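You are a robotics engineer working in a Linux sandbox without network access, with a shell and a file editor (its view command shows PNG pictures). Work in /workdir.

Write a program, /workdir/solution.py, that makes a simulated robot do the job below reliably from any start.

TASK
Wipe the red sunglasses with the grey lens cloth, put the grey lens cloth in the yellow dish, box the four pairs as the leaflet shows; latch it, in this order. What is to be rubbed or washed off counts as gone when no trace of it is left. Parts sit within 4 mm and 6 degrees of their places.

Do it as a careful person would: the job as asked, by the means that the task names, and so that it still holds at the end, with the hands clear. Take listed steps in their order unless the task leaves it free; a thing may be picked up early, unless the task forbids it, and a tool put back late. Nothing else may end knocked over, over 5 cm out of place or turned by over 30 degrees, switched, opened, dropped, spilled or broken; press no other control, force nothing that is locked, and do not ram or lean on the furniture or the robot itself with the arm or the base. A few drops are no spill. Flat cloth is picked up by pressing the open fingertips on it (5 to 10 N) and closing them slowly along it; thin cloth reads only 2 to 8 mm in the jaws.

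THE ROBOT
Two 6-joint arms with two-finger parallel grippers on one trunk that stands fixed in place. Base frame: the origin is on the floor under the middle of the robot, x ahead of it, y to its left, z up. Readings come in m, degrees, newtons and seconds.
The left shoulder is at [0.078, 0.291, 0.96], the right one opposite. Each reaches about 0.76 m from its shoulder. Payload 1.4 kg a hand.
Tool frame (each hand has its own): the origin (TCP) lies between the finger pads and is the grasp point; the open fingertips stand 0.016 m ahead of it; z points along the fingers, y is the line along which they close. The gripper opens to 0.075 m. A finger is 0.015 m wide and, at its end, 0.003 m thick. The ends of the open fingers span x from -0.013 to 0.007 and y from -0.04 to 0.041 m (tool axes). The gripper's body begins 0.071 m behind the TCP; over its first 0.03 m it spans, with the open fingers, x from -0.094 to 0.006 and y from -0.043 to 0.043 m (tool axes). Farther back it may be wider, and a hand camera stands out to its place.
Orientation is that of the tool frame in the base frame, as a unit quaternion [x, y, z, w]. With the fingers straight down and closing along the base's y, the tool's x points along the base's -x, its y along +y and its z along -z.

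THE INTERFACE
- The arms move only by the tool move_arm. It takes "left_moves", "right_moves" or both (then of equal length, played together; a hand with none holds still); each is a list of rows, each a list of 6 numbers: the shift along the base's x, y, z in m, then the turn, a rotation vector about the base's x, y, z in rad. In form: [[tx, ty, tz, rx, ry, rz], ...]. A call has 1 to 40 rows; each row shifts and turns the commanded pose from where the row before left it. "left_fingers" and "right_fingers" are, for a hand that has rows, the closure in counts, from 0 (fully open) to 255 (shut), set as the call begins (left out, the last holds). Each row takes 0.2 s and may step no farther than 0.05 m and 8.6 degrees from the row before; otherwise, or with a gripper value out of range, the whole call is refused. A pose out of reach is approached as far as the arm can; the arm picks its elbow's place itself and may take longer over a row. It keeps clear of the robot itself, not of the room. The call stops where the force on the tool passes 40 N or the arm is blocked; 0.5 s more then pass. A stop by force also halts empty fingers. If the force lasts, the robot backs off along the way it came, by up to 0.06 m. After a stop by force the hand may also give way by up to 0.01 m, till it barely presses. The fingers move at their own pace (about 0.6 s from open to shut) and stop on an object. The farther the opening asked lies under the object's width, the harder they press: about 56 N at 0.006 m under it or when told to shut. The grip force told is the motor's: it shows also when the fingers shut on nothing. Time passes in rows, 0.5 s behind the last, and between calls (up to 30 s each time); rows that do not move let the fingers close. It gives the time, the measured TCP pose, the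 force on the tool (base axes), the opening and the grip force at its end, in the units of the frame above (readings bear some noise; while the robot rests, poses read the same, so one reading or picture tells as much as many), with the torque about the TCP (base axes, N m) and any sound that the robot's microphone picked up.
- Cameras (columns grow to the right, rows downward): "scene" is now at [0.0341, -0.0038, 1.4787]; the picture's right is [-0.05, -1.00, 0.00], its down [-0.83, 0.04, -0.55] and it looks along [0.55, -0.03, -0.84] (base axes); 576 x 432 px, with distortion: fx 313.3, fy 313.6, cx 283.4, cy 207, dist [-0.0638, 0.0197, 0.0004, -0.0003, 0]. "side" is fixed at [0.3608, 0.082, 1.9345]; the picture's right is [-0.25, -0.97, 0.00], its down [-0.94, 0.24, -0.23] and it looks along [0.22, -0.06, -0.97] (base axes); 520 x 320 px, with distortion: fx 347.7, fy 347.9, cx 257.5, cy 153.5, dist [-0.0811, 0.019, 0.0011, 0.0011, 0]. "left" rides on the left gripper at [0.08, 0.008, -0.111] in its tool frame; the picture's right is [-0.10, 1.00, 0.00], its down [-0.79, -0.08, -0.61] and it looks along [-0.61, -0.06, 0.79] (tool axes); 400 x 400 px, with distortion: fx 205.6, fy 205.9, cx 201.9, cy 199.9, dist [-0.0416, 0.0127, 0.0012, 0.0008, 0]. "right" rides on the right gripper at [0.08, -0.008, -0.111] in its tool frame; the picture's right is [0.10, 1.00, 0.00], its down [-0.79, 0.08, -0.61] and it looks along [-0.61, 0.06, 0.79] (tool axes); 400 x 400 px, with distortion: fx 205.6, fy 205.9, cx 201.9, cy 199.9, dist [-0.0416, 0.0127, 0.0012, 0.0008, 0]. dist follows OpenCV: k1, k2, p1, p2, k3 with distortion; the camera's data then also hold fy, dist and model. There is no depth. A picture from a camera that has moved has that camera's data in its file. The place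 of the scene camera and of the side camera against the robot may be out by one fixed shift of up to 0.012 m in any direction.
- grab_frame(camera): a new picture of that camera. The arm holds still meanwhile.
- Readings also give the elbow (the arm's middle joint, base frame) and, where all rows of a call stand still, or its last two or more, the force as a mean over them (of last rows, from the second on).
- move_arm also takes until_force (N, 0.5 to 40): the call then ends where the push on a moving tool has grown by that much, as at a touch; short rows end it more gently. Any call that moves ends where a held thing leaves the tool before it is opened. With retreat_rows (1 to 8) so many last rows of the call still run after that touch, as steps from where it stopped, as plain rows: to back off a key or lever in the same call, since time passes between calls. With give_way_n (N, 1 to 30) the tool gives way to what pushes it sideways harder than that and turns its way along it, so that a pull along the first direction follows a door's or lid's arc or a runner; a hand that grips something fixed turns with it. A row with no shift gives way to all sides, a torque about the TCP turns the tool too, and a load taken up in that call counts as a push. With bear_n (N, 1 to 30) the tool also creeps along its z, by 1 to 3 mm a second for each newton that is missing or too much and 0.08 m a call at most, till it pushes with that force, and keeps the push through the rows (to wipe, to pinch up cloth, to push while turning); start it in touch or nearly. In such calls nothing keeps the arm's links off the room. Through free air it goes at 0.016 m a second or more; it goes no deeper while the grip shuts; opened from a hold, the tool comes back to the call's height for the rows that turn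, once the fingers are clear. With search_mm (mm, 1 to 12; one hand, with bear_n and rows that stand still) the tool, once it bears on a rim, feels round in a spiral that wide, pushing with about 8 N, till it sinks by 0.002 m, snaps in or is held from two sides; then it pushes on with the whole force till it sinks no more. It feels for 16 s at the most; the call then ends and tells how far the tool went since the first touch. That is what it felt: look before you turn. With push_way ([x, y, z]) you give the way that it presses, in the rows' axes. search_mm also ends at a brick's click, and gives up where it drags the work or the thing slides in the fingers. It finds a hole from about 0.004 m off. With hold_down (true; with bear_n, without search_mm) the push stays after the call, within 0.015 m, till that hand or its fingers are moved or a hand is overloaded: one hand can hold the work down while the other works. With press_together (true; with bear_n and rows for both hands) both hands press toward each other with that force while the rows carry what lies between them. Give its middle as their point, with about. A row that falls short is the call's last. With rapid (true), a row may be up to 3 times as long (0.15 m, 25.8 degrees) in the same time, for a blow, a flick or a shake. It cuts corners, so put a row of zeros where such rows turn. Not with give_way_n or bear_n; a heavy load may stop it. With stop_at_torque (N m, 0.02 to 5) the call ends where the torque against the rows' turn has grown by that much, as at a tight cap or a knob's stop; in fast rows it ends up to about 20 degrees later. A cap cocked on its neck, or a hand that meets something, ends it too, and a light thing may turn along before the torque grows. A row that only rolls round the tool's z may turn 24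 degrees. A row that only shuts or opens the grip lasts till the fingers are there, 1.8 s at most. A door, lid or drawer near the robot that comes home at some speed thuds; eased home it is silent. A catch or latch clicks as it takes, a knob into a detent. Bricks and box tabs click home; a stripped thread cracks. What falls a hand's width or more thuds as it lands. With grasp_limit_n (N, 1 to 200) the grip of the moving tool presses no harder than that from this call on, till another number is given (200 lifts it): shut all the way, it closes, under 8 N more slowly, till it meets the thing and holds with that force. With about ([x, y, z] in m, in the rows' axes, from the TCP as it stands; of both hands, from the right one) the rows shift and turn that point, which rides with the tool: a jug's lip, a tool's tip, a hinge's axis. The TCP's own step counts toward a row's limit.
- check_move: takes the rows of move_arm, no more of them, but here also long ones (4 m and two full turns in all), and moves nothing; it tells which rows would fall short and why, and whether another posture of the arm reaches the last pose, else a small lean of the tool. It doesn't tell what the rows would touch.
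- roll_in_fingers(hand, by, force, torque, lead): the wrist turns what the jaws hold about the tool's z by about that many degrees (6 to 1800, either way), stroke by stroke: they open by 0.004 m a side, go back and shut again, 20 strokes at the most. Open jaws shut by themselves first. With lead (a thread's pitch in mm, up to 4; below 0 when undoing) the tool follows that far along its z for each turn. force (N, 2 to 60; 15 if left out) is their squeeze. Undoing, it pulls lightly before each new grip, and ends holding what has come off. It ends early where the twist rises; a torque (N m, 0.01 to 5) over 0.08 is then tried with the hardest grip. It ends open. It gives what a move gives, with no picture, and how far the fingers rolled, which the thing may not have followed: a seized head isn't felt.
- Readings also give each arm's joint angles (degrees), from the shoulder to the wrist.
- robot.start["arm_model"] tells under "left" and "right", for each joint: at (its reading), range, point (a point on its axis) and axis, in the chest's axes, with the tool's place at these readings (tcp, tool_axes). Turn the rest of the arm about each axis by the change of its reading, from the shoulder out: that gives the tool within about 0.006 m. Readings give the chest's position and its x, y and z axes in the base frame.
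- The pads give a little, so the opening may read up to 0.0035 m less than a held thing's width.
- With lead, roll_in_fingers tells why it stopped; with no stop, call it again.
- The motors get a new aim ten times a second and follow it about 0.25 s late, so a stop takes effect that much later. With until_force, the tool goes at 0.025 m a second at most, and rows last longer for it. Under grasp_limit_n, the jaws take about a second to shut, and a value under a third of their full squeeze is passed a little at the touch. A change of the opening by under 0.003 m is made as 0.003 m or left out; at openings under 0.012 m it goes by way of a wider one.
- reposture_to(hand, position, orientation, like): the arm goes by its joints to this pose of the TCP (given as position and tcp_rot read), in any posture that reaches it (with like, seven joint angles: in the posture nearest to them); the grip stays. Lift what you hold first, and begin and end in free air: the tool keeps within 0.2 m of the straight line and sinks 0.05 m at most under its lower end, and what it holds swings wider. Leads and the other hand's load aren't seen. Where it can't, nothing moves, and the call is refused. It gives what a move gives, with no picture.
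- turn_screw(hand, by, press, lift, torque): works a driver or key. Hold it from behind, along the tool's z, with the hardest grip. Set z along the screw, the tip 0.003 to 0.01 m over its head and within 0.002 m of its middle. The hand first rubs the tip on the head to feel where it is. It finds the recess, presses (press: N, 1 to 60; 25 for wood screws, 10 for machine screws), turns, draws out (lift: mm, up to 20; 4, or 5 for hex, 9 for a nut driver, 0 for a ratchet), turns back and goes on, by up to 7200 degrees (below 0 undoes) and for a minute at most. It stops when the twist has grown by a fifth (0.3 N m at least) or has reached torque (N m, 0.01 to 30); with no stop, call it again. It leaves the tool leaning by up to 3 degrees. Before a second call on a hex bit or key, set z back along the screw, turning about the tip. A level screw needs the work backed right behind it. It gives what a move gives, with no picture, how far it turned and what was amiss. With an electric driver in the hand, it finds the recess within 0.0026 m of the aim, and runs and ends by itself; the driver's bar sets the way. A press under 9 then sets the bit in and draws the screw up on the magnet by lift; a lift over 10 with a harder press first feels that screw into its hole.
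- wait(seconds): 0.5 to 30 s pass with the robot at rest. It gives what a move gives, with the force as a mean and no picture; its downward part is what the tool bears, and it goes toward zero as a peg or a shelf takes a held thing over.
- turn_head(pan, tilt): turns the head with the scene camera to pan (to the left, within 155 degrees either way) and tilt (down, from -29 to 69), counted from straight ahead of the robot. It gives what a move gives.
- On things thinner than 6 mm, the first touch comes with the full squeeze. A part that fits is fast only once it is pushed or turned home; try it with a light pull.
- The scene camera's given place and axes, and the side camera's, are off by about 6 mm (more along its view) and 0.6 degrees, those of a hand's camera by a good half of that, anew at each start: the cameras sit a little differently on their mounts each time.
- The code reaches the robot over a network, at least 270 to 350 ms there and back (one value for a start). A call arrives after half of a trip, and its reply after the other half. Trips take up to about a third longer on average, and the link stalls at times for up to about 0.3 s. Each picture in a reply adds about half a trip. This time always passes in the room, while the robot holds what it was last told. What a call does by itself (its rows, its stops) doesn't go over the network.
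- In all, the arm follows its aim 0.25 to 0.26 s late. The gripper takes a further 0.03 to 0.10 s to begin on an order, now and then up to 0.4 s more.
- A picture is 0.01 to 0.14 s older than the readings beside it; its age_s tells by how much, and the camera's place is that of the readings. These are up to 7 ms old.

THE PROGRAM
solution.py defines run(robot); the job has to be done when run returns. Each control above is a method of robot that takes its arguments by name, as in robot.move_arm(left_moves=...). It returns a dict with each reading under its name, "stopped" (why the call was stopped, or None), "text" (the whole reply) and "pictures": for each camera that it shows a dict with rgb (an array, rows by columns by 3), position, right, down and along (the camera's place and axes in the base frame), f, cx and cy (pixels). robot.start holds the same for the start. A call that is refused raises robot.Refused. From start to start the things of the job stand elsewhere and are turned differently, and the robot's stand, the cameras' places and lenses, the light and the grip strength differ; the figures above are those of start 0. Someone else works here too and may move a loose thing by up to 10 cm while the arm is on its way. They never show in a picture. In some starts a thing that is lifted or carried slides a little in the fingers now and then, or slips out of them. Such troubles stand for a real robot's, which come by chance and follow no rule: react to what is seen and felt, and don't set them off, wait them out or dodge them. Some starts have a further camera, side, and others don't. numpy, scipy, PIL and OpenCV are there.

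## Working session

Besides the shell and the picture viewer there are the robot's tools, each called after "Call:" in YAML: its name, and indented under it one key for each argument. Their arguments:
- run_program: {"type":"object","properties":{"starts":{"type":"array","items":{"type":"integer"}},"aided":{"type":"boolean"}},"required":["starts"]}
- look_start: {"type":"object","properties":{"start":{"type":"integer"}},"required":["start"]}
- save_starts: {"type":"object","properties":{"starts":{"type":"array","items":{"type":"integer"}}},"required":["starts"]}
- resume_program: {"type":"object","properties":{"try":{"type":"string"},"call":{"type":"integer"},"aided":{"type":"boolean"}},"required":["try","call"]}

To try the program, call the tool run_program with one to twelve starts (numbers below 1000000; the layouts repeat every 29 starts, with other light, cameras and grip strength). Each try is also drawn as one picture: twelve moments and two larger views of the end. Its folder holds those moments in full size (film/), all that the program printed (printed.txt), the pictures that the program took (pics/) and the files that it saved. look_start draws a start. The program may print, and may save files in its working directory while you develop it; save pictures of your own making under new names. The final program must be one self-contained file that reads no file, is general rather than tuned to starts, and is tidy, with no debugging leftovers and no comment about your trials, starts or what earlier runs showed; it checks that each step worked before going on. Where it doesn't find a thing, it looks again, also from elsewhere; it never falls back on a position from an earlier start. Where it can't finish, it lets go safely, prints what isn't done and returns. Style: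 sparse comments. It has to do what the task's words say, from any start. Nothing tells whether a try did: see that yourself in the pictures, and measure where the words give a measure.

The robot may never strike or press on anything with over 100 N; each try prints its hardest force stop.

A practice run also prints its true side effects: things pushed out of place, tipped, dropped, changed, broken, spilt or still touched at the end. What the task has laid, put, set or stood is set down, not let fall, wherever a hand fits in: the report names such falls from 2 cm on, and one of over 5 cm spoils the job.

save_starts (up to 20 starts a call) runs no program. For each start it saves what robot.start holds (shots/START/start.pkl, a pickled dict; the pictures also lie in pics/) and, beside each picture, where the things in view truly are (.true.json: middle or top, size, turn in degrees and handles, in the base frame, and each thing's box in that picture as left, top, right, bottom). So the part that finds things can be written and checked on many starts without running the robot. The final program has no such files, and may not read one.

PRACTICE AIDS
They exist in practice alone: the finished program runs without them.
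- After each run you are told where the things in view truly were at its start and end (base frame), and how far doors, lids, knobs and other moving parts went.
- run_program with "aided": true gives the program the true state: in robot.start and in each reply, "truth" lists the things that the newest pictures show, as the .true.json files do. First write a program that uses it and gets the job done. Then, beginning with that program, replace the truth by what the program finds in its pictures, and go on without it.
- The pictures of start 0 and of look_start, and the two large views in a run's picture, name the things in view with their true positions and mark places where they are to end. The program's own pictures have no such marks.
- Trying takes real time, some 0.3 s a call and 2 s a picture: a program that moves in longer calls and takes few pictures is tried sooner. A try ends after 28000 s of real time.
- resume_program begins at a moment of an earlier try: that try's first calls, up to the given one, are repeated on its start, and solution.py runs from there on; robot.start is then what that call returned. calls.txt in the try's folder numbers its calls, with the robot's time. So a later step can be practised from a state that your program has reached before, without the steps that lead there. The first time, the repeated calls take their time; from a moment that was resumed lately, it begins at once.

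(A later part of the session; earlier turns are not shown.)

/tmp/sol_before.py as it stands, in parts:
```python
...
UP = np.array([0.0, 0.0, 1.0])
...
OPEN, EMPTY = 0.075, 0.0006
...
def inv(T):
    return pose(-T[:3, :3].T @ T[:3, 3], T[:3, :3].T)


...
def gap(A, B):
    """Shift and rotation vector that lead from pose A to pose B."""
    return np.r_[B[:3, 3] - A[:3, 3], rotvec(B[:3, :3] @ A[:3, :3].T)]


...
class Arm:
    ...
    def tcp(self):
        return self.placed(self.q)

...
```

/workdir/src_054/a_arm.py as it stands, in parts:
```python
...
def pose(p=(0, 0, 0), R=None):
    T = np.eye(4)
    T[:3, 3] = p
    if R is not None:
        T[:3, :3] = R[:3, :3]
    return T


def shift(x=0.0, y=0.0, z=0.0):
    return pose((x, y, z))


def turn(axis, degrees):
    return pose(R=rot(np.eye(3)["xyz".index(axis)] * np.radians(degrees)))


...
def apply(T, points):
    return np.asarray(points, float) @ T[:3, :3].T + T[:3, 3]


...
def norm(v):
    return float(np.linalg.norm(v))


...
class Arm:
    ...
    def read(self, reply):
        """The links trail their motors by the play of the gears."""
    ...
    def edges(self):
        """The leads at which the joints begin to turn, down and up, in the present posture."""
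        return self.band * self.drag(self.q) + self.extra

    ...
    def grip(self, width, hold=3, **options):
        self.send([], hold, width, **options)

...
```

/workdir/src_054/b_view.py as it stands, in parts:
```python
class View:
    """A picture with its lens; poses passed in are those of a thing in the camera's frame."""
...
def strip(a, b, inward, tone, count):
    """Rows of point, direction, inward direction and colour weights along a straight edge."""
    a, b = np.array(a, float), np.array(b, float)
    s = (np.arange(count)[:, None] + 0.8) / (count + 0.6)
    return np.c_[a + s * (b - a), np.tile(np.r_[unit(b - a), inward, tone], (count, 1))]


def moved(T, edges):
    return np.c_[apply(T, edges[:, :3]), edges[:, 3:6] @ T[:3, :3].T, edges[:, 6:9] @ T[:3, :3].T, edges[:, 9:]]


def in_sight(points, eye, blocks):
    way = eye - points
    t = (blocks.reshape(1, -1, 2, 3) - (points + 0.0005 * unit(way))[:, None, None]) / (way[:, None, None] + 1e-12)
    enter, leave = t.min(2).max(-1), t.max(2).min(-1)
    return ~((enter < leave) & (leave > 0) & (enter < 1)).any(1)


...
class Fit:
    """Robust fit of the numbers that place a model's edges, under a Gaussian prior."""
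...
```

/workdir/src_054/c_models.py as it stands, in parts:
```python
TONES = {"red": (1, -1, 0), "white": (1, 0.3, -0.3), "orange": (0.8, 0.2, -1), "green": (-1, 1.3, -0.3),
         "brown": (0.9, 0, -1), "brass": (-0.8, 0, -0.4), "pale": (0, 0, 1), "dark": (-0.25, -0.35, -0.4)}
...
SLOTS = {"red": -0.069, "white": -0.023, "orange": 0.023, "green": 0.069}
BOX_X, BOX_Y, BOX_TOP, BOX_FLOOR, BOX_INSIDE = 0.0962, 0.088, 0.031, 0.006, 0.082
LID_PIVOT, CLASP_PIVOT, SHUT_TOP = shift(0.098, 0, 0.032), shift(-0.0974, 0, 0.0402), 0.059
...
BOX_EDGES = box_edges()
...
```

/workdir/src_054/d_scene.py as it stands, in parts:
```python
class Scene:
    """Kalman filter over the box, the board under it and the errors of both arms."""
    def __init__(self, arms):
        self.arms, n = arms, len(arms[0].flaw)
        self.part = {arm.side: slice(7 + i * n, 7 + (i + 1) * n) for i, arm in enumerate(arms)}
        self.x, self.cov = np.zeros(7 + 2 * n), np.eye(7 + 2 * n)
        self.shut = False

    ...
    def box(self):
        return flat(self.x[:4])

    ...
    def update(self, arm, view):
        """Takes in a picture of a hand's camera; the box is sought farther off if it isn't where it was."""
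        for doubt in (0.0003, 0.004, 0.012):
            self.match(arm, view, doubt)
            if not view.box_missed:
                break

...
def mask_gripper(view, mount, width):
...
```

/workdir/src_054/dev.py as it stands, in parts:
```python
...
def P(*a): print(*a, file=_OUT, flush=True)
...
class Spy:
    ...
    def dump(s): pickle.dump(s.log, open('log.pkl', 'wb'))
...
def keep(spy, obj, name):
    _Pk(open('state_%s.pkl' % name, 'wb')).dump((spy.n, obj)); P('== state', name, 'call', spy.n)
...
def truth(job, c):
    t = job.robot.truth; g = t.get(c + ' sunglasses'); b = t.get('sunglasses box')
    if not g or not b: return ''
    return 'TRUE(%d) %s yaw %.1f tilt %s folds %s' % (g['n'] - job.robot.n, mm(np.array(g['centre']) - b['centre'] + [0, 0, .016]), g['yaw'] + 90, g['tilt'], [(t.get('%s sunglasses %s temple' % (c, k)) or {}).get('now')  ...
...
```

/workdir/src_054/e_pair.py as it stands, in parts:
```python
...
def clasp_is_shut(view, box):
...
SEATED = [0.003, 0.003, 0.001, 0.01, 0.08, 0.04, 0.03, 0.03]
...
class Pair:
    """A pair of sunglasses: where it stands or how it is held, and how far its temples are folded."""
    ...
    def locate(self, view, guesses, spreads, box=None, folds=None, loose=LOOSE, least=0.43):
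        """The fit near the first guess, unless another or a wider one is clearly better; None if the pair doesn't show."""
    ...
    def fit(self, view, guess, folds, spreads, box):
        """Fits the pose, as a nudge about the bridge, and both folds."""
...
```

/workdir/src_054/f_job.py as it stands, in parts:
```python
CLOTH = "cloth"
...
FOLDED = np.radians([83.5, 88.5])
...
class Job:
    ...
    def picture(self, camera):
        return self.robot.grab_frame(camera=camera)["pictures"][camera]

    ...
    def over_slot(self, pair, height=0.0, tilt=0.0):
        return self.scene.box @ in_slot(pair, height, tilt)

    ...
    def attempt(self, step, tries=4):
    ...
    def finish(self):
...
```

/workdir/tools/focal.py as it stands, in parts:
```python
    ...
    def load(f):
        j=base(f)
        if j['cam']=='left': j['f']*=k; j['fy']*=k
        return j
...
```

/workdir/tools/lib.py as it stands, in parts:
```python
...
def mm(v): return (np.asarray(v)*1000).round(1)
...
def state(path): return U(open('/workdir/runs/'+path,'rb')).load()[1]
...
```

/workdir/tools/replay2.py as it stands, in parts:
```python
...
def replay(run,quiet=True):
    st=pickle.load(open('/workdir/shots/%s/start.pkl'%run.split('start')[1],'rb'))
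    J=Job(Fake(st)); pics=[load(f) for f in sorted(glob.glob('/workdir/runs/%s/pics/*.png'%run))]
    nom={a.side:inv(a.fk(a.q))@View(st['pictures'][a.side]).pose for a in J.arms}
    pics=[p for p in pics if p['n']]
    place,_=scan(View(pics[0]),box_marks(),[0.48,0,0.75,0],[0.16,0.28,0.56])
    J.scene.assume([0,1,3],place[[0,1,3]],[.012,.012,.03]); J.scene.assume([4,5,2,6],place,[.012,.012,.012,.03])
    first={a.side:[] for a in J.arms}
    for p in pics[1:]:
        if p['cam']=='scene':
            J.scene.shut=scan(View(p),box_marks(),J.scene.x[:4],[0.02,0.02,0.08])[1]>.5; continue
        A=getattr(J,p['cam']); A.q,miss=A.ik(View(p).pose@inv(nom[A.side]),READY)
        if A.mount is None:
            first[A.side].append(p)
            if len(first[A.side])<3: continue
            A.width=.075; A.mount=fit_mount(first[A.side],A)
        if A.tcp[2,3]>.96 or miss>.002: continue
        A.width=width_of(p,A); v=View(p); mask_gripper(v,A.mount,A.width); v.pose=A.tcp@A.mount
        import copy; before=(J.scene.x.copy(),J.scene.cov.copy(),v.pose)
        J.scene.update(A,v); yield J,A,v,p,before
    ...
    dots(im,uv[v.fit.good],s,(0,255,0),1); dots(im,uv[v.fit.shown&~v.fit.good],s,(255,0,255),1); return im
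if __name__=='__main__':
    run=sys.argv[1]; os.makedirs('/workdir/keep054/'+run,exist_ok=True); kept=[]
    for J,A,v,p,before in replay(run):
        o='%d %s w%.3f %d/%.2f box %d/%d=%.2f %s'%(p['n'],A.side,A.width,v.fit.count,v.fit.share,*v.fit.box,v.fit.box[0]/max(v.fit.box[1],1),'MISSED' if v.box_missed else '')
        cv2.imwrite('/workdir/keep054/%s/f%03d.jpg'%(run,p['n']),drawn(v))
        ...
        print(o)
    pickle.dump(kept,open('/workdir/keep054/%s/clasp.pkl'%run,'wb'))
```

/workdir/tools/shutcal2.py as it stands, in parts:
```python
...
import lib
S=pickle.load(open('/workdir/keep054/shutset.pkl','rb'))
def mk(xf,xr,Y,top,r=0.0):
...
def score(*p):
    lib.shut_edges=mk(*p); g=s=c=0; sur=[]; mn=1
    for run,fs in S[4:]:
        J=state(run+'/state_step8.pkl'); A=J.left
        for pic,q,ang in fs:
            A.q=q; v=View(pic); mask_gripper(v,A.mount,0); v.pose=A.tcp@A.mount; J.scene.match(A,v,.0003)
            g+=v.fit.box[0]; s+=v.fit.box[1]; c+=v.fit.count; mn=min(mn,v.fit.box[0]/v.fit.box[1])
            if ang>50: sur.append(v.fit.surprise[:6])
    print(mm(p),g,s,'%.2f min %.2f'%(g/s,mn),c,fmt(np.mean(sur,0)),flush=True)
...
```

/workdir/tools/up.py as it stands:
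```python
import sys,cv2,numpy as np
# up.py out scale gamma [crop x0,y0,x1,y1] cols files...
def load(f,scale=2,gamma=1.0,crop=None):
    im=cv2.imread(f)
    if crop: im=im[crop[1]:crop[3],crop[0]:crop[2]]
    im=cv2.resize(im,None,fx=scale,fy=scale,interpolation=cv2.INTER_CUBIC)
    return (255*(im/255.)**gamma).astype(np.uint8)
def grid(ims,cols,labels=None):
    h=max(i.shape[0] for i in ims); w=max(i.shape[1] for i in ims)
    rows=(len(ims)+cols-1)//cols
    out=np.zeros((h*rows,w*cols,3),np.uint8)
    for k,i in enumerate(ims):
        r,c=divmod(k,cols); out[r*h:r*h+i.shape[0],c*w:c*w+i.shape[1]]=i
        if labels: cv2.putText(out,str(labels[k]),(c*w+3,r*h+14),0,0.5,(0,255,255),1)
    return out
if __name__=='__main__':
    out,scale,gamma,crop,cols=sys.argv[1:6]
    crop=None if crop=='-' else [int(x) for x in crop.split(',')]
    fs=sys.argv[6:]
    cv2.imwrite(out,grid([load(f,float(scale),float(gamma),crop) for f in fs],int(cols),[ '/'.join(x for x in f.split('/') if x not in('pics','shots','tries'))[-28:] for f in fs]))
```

View /tmp/m.png

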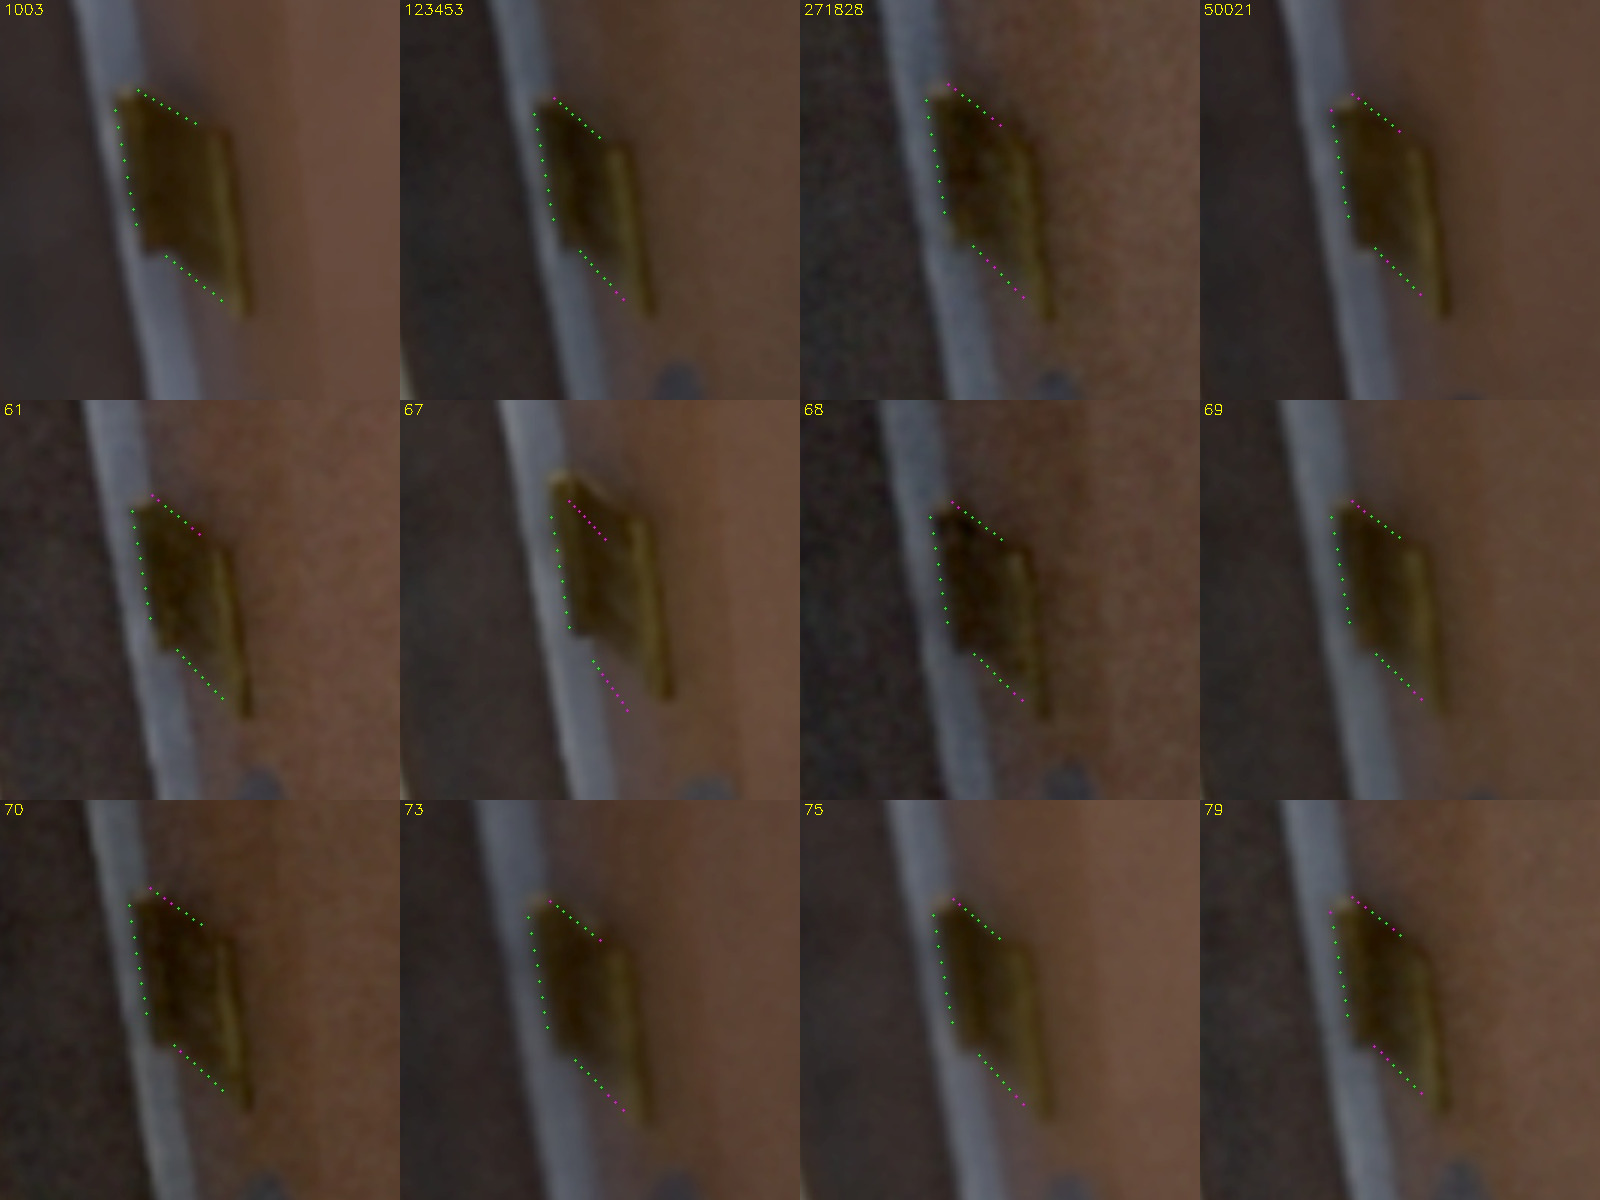

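```bash
cd /workdir && python3 - <<'E'
import sys; sys.path.insert(0,'/workdir/tools'); from ed import Ed
R=Ed('c_models.py')
R('''LID_PIVOT, CLASP_PIVOT, SHUT_TOP = shift(0.098, 0, 0.032), shift(-0.0974, 0, 0.0402), 0.059''','''LID_PIVOT, CLASP_PIVOT, SHUT_SIZE = shift(0.098, 0, 0.032), shift(-0.0974, 0, 0.0402), np.array([0.1937, 0.1757, 0.0598])''')
R('''    """The outline of the shut box as seen from the eye."""
    half, middle, axes = np.array([BOX_X, BOX_Y, SHUT_TOP / 2]), UP * SHUT_TOP / 2, np.eye(3)''','''    """The outline of the shut box as seen from the eye; its upright corners are rounded."""
    half, middle, axes = SHUT_SIZE / 2, UP * SHUT_SIZE / 2, np.eye(3)''')
R('''                centre, span = middle + half * (s * axes[i] + t * axes[j]), 0.9 * half * axes[3 - i - j]
                edges.append(strip(centre - span, centre + span, -t * axes[j], TONES["brown"], int(200 * norm(span))))''','''                along = axes[3 - i - j]
                centre, span = middle + (half - 0.001 * along[2]) * (s * axes[i] + t * axes[j]), 0.9 * half * along
                edges.append(strip(centre - span, centre + span, -t * axes[j], TONES["brown"], int(300 * norm(span))))''')
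R('''                     + [[0.1, -BOX_Y, 0.02, 0.13, BOX_Y, 0.2]])''','''                     + [[0.1, -BOX_Y, 0.02, 0.13, BOX_Y, 0.2]])
FRONTS = {colour: [x - 0.016, -0.072, 0.008, x - 0.008, 0.072, 0.048] for colour, x in SLOTS.items()}''')
R=Ed('d_scene.py')
R('''    def __init__(self, arms):
        self.arms, n = arms, len(arms[0].flaw)''','''    def __init__(self, arms, pairs):
        self.arms, self.pairs, n = arms, pairs, len(arms[0].flaw)''')
R('''        good, shown = fit.good[:len(box)].sum(), fit.shown[:len(box)].sum()
''','''        fronts = np.array([FRONTS[colour] for colour, pair in self.pairs.items() if pair.boxed_by])
        counted = in_sight(box[:, :3], apply(inv(self.box), view.pose[:3, 3]), fronts)
        good, shown = fit.good[:len(box)][counted].sum(), fit.shown[:len(box)][counted].sum()
''')
R=Ed('f_job.py')
R('''        self.scene = Scene(self.arms)
        self.pairs = {colour: Pair(colour) for colour in ("green", "orange", "white", "red")}
''','''        self.pairs = {colour: Pair(colour) for colour in ("green", "orange", "white", "red")}
        self.scene = Scene(self.arms, self.pairs)
''')
E
grep -n SHUT_TOP src/*.py; cd tools; python3 - <<'E'
from lib import *
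print(in_sight(BOX_EDGES[:,:3],np.array([0,.1,.1]),np.array([])).all())
E
python3 - <<'E'
s=open('/workdir/tools/replay2.py').read()
s=s.replace("""        import copy; before""","""        rel=apply(inv(J.scene.box),A.tcp[:3,3])
        if low and (rel[2]>.075 or A.width>.02): J.pairs[low].boxed_by=A; low=None
        if abs(rel[1])<.03 and rel[2]<.065 and A.width<.02:
            low=min(SLOTS,key=lambda c:abs(SLOTS[c]-.02-rel[0])); J.pairs[low].boxed_by=None
        import copy; before""").replace("    first={a","    low=None; first={a")
s=s.replace("'MISSED' if v.box_missed else '')","'MISSED' if v.box_missed else '')+(' DOUBT' if v.doubt>.001 else '')+' in%d'%sum(bool(p.boxed_by) for p in J.pairs.values())")
open('/workdir/tools/replay2.py','w').write(s)
E
ls ../runs | grep ^054_ | xargs -P 2 -I{} sh -c 'OMP_NUM_THREADS=1 python3 replay2.py {} > ../keep054/{}.txt 2>&1'; grep -H "clasp\|Error" ../keep054/*.txt | sed 's#../keep054/054_##'; grep -H "MISSED\|DOUBT" ../keep054/*.txt | sed 's#../keep054/054_##'; cat ../keep054/*.txt | grep -o "box [0-9]*/[0-9]*=[0-9.]*" | awk -F'[/=]' '$2>=45{print $3}' | sort -n | head -30 | tr '\n' ' '
```

```text
True
start1003.txt:356 left w0.000 68/0.88 box 52/58=0.90  in4 clasp False 5 -4.8
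start1003.txt:362 left w0.000 77/0.92 box 56/62=0.90  in4 clasp False 24 4.7
start1003.txt:368 left w0.000 76/0.90 box 56/63=0.89  in4 clasp True 22 1.7
start1003.txt:374 left w0.000 73/0.91 box 53/59=0.90  in4 clasp True 22 1.3
start1003.txt:381 left w0.000 71/0.92 box 52/58=0.90  in4 clasp True 21 2.3
start1003.txt:388 left w0.000 75/0.95 box 56/60=0.93  in4 clasp True 24 1.7
start1003.txt:394 left w0.000 74/0.91 box 55/61=0.90  in4 clasp True 21 1.2
start1003.txt:400 left w0.000 75/0.91 box 56/61=0.92  in4 clasp True 22 1.6
start1003.txt:405 left w0.000 75/0.93 box 55/60=0.92  in4 clasp True 21 1.5
start1003.txt:413 left w0.000 75/0.95 box 56/60=0.93  in4 clasp True 19 2.2
start1003.txt:418 left w0.000 73/0.92 box 54/59=0.92  in4 clasp True 18 1.4
start123453.txt:394 left w0.000 87/0.90 box 70/78=0.90  in4 clasp False 4 -5.2
start123453.txt:399 left w0.000 96/0.88 box 79/87=0.91  in4 clasp True 21 0.3
start271828.txt:381 left w0.000 78/0.91 box 58/64=0.91  in4 clasp False 8 -4.6
start271828.txt:387 left w0.000 87/0.91 box 64/72=0.89  in4 clasp True 17 1.3
start50021.txt:343 left w0.000 91/0.91 box 74/80=0.93  in4 clasp False 5 -5.5
start50021.txt:349 left w0.000 102/0.92 box 81/88=0.92  in4 clasp True 18 1.0
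start61.txt:345 left w0.000 96/0.89 box 80/89=0.90  in4 clasp False 6 -4.5
start61.txt:351 left w0.000 104/0.92 box 83/92=0.90  in4 clasp True 22 0.8
start67.txt:397 left w0.000 70/0.89 box 55/61=0.90  in4 clasp False 4 -4.5
start67.txt:402 left w0.000 76/0.87 box 57/65=0.88  in4 clasp True 18 0.2
start68.txt:353 left w0.000 95/0.91 box 79/85=0.93  in4 clasp False 6 -3.9
start68.txt:360 left w0.000 106/0.93 box 86/93=0.92  in4 clasp True 21 1.1
start69.txt:350 left w0.000 100/0.93 box 84/89=0.94  in4 clasp False 5 -4.5
start69.txt:356 left w0.000 102/0.92 box 81/89=0.91  in4 clasp True 20 1.2
start70.txt:340 left w0.000 90/0.90 box 73/80=0.91  in4 clasp False 5 -4.3
start70.txt:345 left w0.000 92/0.89 box 72/82=0.88  in4 clasp True 21 1.5
start73.txt:383 left w0.000 83/0.88 box 65/73=0.89  in4 clasp False 5 -4.8
start73.txt:388 left w0.000 94/0.93 box 72/79=0.91  in4 clasp True 19 0.9
start75.txt:378 left w0.000 91/0.92 box 73/79=0.92  in4 clasp False 7 -4.8
start75.txt:383 left w0.000 103/0.90 box 82/91=0.90  in4 clasp True 21 0.8
start79.txt:351 left w0.000 101/0.89 box 82/92=0.89  in4 clasp False 6 -4.2
start79.txt:356 left w0.000 103/0.90 box 82/94=0.87  in4 clasp True 18 1.0
0.48 0.51 0.55 0.57 0.58 0.58 0.59 0.59 0.59 0.60 0.60 0.60 0.60 0.60 0.60 0.61 0.61 0.61 0.61 0.62 0.62 0.62 0.62 0.63 0.63 0.64 0.64 0.65 0.65 0.65 
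```

```bash
cd /workdir/tools && cat > clasp3.py <<'E'
from lib import *
import lib,os
f='/workdir/keep054/claspset.pkl'
if not os.path.exists(f):
    D=[]
    for run,fs in pickle.load(open('/workdir/keep054/shutset.pkl','rb')):
        J=state(run+'/state_step8.pkl'); A=J.left; J.scene.pairs={}
        for pic,q,ang in fs:
            A.q=q; v=View(pic); mask_gripper(v,A.mount,0); v.pose=A.tcp@A.mount; J.scene.update(A,v); D.append((run,ang,pic,v.pose,J.scene.box,v.free))
    for d in sorted(glob.glob('/workdir/keep054/054_*/')):
        for k,x in enumerate(pickle.load(open(d+'clasp.pkl','rb'))[:4]): D.append((d[-12:],90 if k==0 else 3.5 if k==1 and '1003' in d else 0,*x))
    pickle.dump(D,open(f,'wb'))
D=pickle.load(open(f,'rb'))
def views():
    for run,ang,pic,po,box,free in D:
        v=View(pic); v.pose,v.free=po,free; yield run,ang,v,box
def test(tone,top=(0.001,0.002),low=(-.0055,-.03),w=.0128,sp=(.0015,.002,.001,.1),verbose=False):
    def edges(angle):
        e = [strip([-0.002, y, -0.002], [-0.003, y, -0.026], [0, -np.sign(y), 0], tone, 8) for y in (-w, w)]
        e.append(strip([low[0], -0.011, low[1]], [low[0], 0.011, low[1]], UP, tone, 8))
        e.append(strip([top[0], -0.011, top[1]], [top[0], 0.011, top[1]], -UP, tone, 8))
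        return moved(CLASP_PIVOT @ turn("y", np.degrees(angle)), np.concatenate(e))
    R=[]
    for run,ang,v,box in views():
        def model(x): return moved(inv(v.pose) @ box @ shift(*x[:3]), edges(x[3]))
        fit=Fit(v,model,np.zeros(4),np.diag(sp)**2,(6,4,3,2)); R.append([ang,fit.count,*mm(fit.x[:3]),np.degrees(fit.x[3]),*fit.good.reshape(4,8).sum(1)])
    R=np.array(R); s=R[R[:,0]<1]; o=R[R[:,0]>50]
    if verbose: print(R.round(1))
    print(tone,top,low,w,'\n  shut mean',s.mean(0).round(1),'min count',s[:,1].min(),'angle sd %.2f'%s[:,5].std(),s[:,5].min().round(1),s[:,5].max().round(1),'ajar',R[R[:,0]==3.5][0,[1,5]].round(1),'open max',o[:,1].max())
if __name__=='__main__': exec(sys.argv[1])
E
python3 clasp3.py "
for t in ((-.8,0,-.4),(0,0,-1),(-.4,0,-.8),(-.5,.5,-1),(-.5,1,-1.2)): test(t)
"
```

```text
(-0.8, 0, -0.4) (0.001, 0.002) (-0.0055, -0.03) 0.0128 
  shut mean [ 0.  28.5 -0.4  0.9 -0.2 -0.8  6.4  6.2  7.9  7.9] min count 25.0 angle sd 0.22 -1.1 -0.4 ajar [32.   2.4] open max 16.0
(0, 0, -1) (0.001, 0.002) (-0.0055, -0.03) 0.0128 
  shut mean [ 0.  27.7 -0.5  1.  -0.2 -1.1  5.7  6.1  8.   7.9] min count 24.0 angle sd 0.20 -1.4 -0.7 ajar [32.   2.2] open max 15.0
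(-0.4, 0, -0.8) (0.001, 0.002) (-0.0055, -0.03) 0.0128 
  shut mean [ 0.  28.4 -0.4  0.9 -0.2 -0.9  6.4  6.1  8.   7.9] min count 25.0 angle sd 0.21 -1.3 -0.5 ajar [32.   2.3] open max 15.0
(-0.5, 0.5, -1) (0.001, 0.002) (-0.0055, -0.03) 0.0128 
  shut mean [ 0.  28.7 -0.5  1.  -0.2 -1.1  6.6  6.1  8.   7.9] min count 24.0 angle sd 0.21 -1.4 -0.6 ajar [32.   2.2] open max 15.0
(-0.5, 1, -1.2) (0.001, 0.002) (-0.0055, -0.03) 0.0128 
  shut mean [ 0.  28.2 -0.6  1.1 -0.2 -1.4  6.5  5.8  8.   7.9] min count 22.0 angle sd 0.20 -1.8 -0.9 ajar [32.   1.9] open max 13.0
```

```bash
cd /workdir/tools && python3 clasp3.py "
t=(-.5,.3,-.9)
for w in (.0122,.0125,.0128,.0131): test(t,low=(-.005,-.03),w=w)
test(t,low=(-.005,-.03),top=(.0005,.002),w=.0125)
old=views
rng=np.random.default_rng(1)
def views():
    for run,ang,v,box in old(): yield run,ang,v,box@shift(*rng.uniform(-.002,.002,3))
test(t,low=(-.005,-.03),w=.0125)
"
```

```text
(-0.5, 0.3, -0.9) (0.001, 0.002) (-0.005, -0.03) 0.0122 
  shut mean [ 0.  27.2 -0.5  1.1 -0.2 -0.1  6.6  4.7  8.   7.9] min count 23.0 angle sd 0.22 -0.4 0.3 ajar [32.   3.2] open max 15.0
(-0.5, 0.3, -0.9) (0.001, 0.002) (-0.005, -0.03) 0.0125 
  shut mean [ 0.  27.9 -0.5  1.1 -0.2 -0.1  6.6  5.4  8.   8. ] min count 22.0 angle sd 0.21 -0.4 0.3 ajar [32.   3.2] open max 15.0
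(-0.5, 0.3, -0.9) (0.001, 0.002) (-0.005, -0.03) 0.0128 
  shut mean [ 0.  28.2 -0.5  1.2 -0.2 -0.1  6.5  5.8  8.   8. ] min count 25.0 angle sd 0.22 -0.5 0.3 ajar [32.   3.1] open max 15.0
(-0.5, 0.3, -0.9) (0.001, 0.002) (-0.005, -0.03) 0.0131 
  shut mean [ 0.  28.2 -0.5  1.1 -0.2 -0.1  6.2  6.   8.   8. ] min count 23.0 angle sd 0.23 -0.5 0.4 ajar [27.   3.2] open max 15.0
(-0.5, 0.3, -0.9) (0.0005, 0.002) (-0.005, -0.03) 0.0125 
  shut mean [ 0.  28.2 -0.1  0.9 -0.1  0.8  6.8  5.5  8.   7.9] min count 23.0 angle sd 0.20 0.4 1.2 ajar [32.   3.9] open max 15.0
(-0.5, 0.3, -0.9) (0.001, 0.002) (-0.005, -0.03) 0.0125 
  shut mean [ 0.  28.  -0.5  1.3 -0.2 -0.1  6.4  5.6  8.   7.9] min count 24.0 angle sd 0.28 -0.6 0.4 ajar [32.   2.8] open max 14.0
```

```bash
cd /workdir && python3 - <<'E'
import sys; sys.path.insert(0,'/workdir/tools'); from ed import Ed
R=Ed('c_models.py')
R('"brass": (-0.8, 0, -0.4)','"brass": (-0.5, 0.3, -0.9)')
R('''    edges.append(strip([-0.005, -0.011, -0.03], [-0.005, 0.011, -0.03], UP, brass, 8))
''','''    edges += [strip([x, -0.011, z], [x, 0.011, z], -np.sign(z) * UP, brass, 8) for x, z in ((-0.005, -0.03), (0.001, 0.002))]
''')
R=Ed('e_pair.py')
R('np.diag([0.0007, 0.002, 0.0007, 0.1])','np.diag([0.0015, 0.002, 0.001, 0.1])')
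R('fit.count >= 12 and fit.x[3] < np.radians(4)','fit.count >= 19 and fit.x[3] < np.radians(2.5)')
R=Ed('f_job.py')
R('for overshoot in (6, 12, 20):','for overshoot in (8, 14, 20):')
E
cat > tools/endcheck.py <<'E'
# measures the boxed pairs in the pictures of an unaided run
import lib; lib.P=lambda *a:None
from replay2 import *
run=sys.argv[1]; o=run[4:]; last=None; seen=set()
for J,A,v,p,b in replay(run):
    rel=apply(inv(J.scene.box),A.tcp[:3,3])
    if abs(rel[1])<.03 and rel[2]<.065 and A.width<.02: last=min(SLOTS,key=lambda c:abs(SLOTS[c]-.02-rel[0]))
    if J.scene.shut:
        clasp_is_shut(v,J.scene.box); o+=' | clasp %d %.1f'%(v.fit.count,np.degrees(v.fit.x[3]))
    elif last and A.width>.07:
        pair=J.pairs[last]; pair.folds=FOLDED.copy(); last=None
        fit=pair.locate(v,[shift(back)@J.over_slot(pair,0,t) for t,back in ((0,0),(18,0),(35,.005),(55,.018))],SEATED,J.scene.box)
        if fit:
            e=gap(J.over_slot(pair)@shift(z=.022),fit.pose@shift(z=.022)); o+=' | %s %+.1f %+.1f %.0f°'%(pair.colour[0],*mm(e[:2]),np.degrees(norm(e[3:])))
        else: o+=' | %s ?'%pair.colour[0]
print(o)
E
cd tools; ls ../runs | grep ^054_ | xargs -P 2 -I{} sh -c 'OMP_NUM_THREADS=1 python3 endcheck.py {}'
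```

```text
start1003 | g +0.6 -0.8 1° | o +1.8 -0.6 0° | w +1.3 -1.5 0° | r -1.6 -0.7 1° | clasp 14 -5.9 | clasp 32 3.1 | clasp 31 0.1 | clasp 30 -0.3 | clasp 29 -0.6 | clasp 31 -0.2 | clasp 30 -0.3 | clasp 31 0.0 | clasp 30 -0.1 | clasp 31 -0.5 | clasp 28 -0.2
start123453 | g +7.7 +0.1 1° | g -2.4 -1.0 1° | o +1.3 +0.6 2° | w +0.7 -0.3 0° | r +0.0 +0.0 0° | clasp 12 -6.0 | clasp 28 -0.2
start50021 | g -0.8 -0.7 1° | o +0.4 -0.6 1° | w +1.1 +0.6 0° | r +1.2 -0.5 1° | clasp 12 -5.8 | clasp 27 0.1
start271828 | g -0.4 -1.1 1° | o -0.4 -0.1 0° | w +0.1 +2.9 1° | w +0.0 +0.4 1° | r +2.1 +0.8 1° | clasp 14 -5.4 | clasp 28 0.2
start61 | g +1.7 -0.4 2° | o -0.0 +0.2 1° | w +0.7 +0.5 0° | r -0.1 -0.1 1° | clasp 14 -5.2 | clasp 27 -0.3
start67 | g +2.6 -1.4 0° | g +1.1 -0.1 1° | o +0.3 +0.8 1° | w +1.0 +1.4 0° | r -0.7 +0.3 0° | clasp 10 -5.8 | clasp 27 -0.3
start68 | g +0.1 -0.3 1° | o -0.2 +1.7 1° | w +0.6 +0.4 0° | r +0.0 +0.6 1° | clasp 12 -5.4 | clasp 26 -0.5
start69 | g -0.3 -2.2 1° | o +1.2 -0.3 1° | w +0.6 +0.3 1° | r +0.7 +0.2 1° | clasp 12 -5.2 | clasp 27 0.2
start70 | g -0.6 -1.3 1° | o -0.4 +0.8 1° | w +1.2 -1.2 1° | r +0.0 +0.7 0° | clasp 12 -5.4 | clasp 26 0.2
start73 | g -0.5 -1.0 0° | o +0.7 +1.2 1° | w -1.0 -0.6 1° | r -1.1 -0.8 1° | clasp 6 -4.0 | clasp 25 -0.0
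start75 | g -0.6 -3.0 0° | g +0.2 +0.4 0° | o +0.1 +0.5 0° | w -0.6 +1.0 1° | r -1.4 +0.9 1° | clasp 15 -5.2 | clasp 27 -0.2
start79 | g +0.2 -0.5 1° | o +2.5 +0.2 2° | w -0.0 -1.1 3° | r +2.0 -0.3 0° | clasp 10 -3.6 | clasp 25 -0.0
```

View /workdir/runs/054_start123453/film.png

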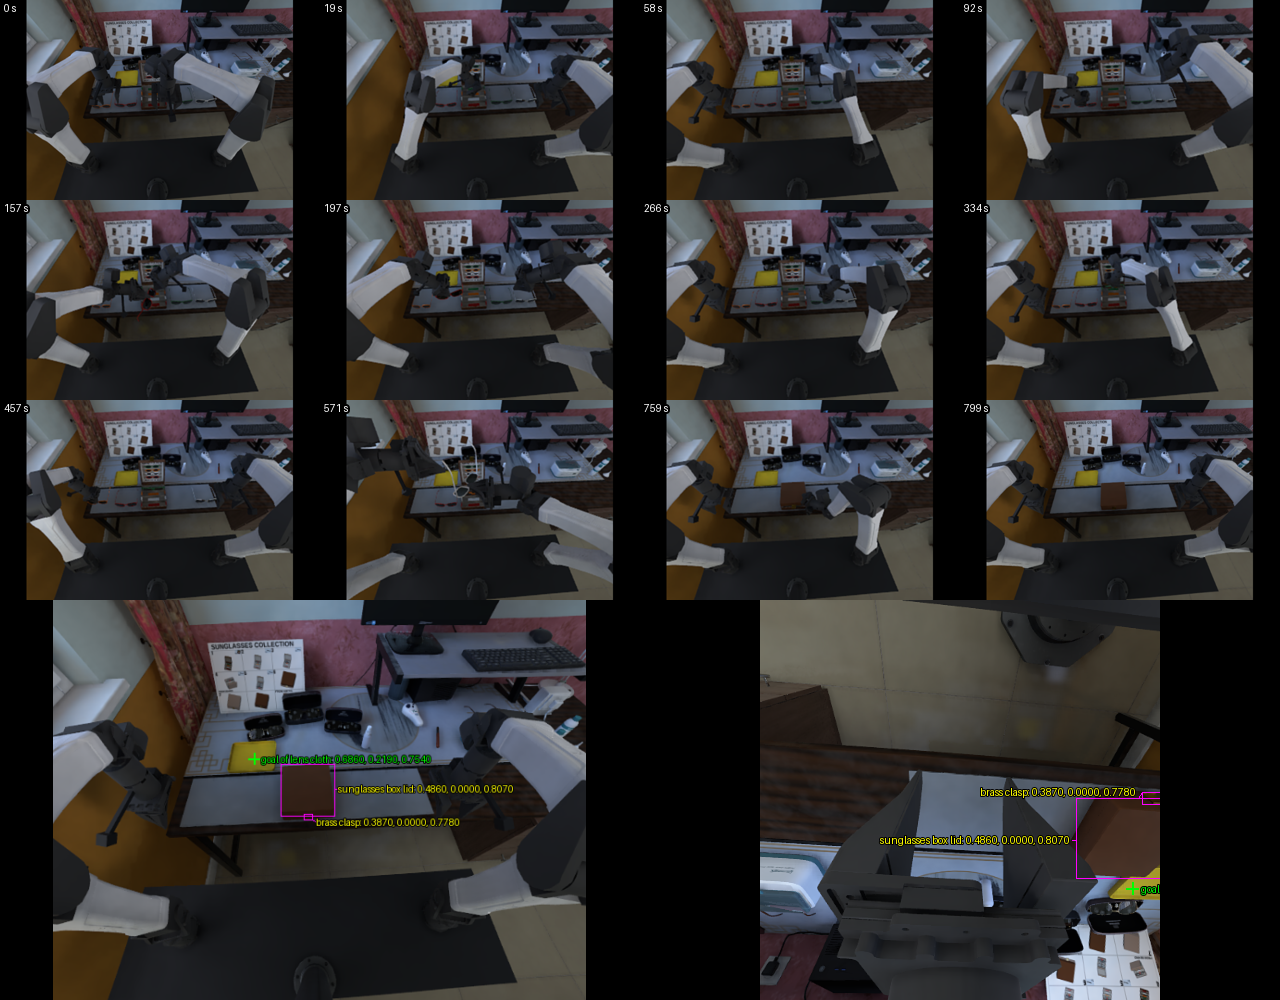

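```bash
cd /workdir && cat exp/slip.py; cat b.sh; ls runs/053_start4246/state* runs/053_start39/state*; grep "== state" runs/053_start{4246,39,8888}/out.txt | cut -d: -f1,2 | sed 's#runs/053_##;s#/out.txt:== state##' | tr '\n' ';'
```

```text
def run(robot):
    case = int(os.getcwd().split('start')[-1]) % 10
    if case > 2: return drive(robot)
    globals()['keep'] = lambda *a: None
    r = Spy(robot); J = Job(r)
    def do(name, step): P('STEP', name, J.attempt(step), r.n)
    def once(name, before):
        orig = getattr(J, name)
        def f(*a, **k):
            delattr(J, name); P('INJECT', name, r.n); before(*a); return orig(*a, **k)
        setattr(J, name, f)
    def slip(arm, *a):
        arm.grip(0.03); J.picture('scene'); arm.grip(0, hold=5)
    def pinch_slip(arm, goal):
        J.pinch(arm, goal); arm.held = CLOTH; slip(arm)
    box = lambda c: do(c, partial(J.box_pair, J.pairs[c]))
    try:
        do('survey', J.survey)
        if case == 0:
            once('fold', slip); box('green')
            once('set_down', slip); box('orange')
            once('least_tilt', slip); box('white')
        if case == 1:
            once('pinch', pinch_slip); do('wipe', J.wipe)
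            once('lay_cloth', slip); do('dish', J.put_cloth_away)
        if case == 2:
            once('fold', slip); box('white')
            once('least_tilt', slip); box('red')
            once('stow', slip); box('orange')
        J.finish(); J.picture('scene'); P('ALL DONE')
    except Exception: P(traceback.format_exc())
    finally: r.dump()
#!/bin/sh
cd /workdir; cat src/?_*.py src/dev.py exp/$1.py > solution.py; python3 -c "import ast;ast.parse(open('solution.py').read())"
runs/053_start39/state_folded_green.pkl
runs/053_start39/state_folded_orange.pkl
runs/053_start39/state_folded_red.pkl
runs/053_start39/state_folded_white.pkl
runs/053_start39/state_step1.pkl
runs/053_start39/state_step2.pkl
runs/053_start39/state_step3.pkl
runs/053_start39/state_step4.pkl
runs/053_start39/state_step5.pkl
runs/053_start39/state_step6.pkl
runs/053_start39/state_step7.pkl
runs/053_start39/state_step8.pkl
runs/053_start39/state_step9.pkl
runs/053_start4246/state_folded_green.pkl
runs/053_start4246/state_folded_orange.pkl
runs/053_start4246/state_folded_red.pkl
runs/053_start4246/state_folded_white.pkl
runs/053_start4246/state_step1.pkl
runs/053_start4246/state_step2.pkl
runs/053_start4246/state_step3.pkl
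runs/053_start4246/state_step4.pkl
runs/053_start4246/state_step5.pkl
runs/053_start4246/state_step6.pkl
runs/053_start4246/state_step7.pkl
runs/053_start4246/state_step8.pkl
runs/053_start4246/state_step9.pkl
start4246 step1 call 24;start4246 step2 call 96;start4246 step3 call 113;start4246 folded_green call 136;start4246 step4 call 160;start4246 folded_orange call 183;start4246 step5 call 210;start4246 folded_white call 240;start4246 step6 call 263;start4246 folded_red call 287;start4246 step7 call 305;start4246 step8 call 314;start4246 step9 call 322;start39 step1 call 24;start39 step2 call 98;start39 step3 call 115;start39 folded_green call 138;start39 step4 call 163;start39 folded_orange call 187;start39 step5 call 208;start39 folded_white call 233;start39 step6 call 256;start39 folded_red call 279;start39 step7 call 303;start39 step8 call 312;start39 step9 call 319;start8888 step1 call 24;start8888 step2 call 101;start8888 step3 call 118;start8888 folded_green call 142;start8888 step4 call 164;start8888 folded_orange call 187;start8888 step5 call 210;start8888 folded_white call 234;start8888 step6 call 254;start8888 folded_red call 277;start8888 step7 call 298;start8888 step8 call 307;start8888 step9 call 315;
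```

```bash
cd /workdir && python3 - <<'E'
import sys; sys.path.insert(0,'/workdir/tools'); from ed import Ed
R=Ed('f_job.py')
R('(0.72, 0.75, 0.8, 0.85, 0.9)','(0.62, 0.65, 0.72, 0.8, 0.9)')
R('''    def clear_hands(self):
        """Backs both hands off, puts a held pair back on the board and parks the arms."""
        for arm in self.arms:
            if arm.held and arm.width < EMPTY:
                below = np.r_[arm.tcp[:2, 3], self.scene.x[2]]
                if arm.held is CLOTH:
                    self.cloth = below
                else:
                    arm.held.pose = pose(below, arm.held.home)
                arm.held = None
''','''    def note_loss(self, arm):
        """What a hand has lost is sought below it."""
        lost, arm.held = arm.held, None
        below = np.r_[arm.tcp[:2, 3], self.scene.x[2]]
        if lost is CLOTH:
            self.cloth = below
        elif norm(below - self.over_slot(lost)[:3, 3]) < 0.04:
            lost.boxed_by = arm
        else:
            lost.pose = pose(below, lost.home)

    def clear_hands(self):
        """Backs both hands off, puts a held pair back on the board and parks the arms."""
        for arm in self.arms:
            if arm.held and arm.width < EMPTY:
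                self.note_loss(arm)
''')
E
cat > exp/slip2.py <<'E'
def run(robot):
    r = Spy(robot); J = Job(r)
    def do(name, step):
        ok = J.attempt(step); P('STEP', name, ok, r.n); keep(r, J, name); return ok
    orig = Job.set_down; done = set()
    def f(self, arm, tilt):
        if arm.held.colour not in done:
            done.add(arm.held.colour); P('INJECT', r.n); c = arm.held.colour
            arm.grip(0.012); J.picture('scene'); P(truth(J, c)); arm.grip(0, hold=5)
        return orig(self, arm, tilt)
    Job.set_down = f
    try:
        do('survey', J.survey)
        ok = [do(c, partial(J.box_pair, J.pairs[c])) for c in J.pairs]
        if all(ok): do('lid', J.shut_lid); do('latch', J.latch)
        J.finish(); J.picture('scene'); P('END')
    except Exception: P(traceback.format_exc())
    finally: r.dump()
E
./final.sh; ./b.sh slip2
```

```text
undefined set() lines 1505 longest 142
```

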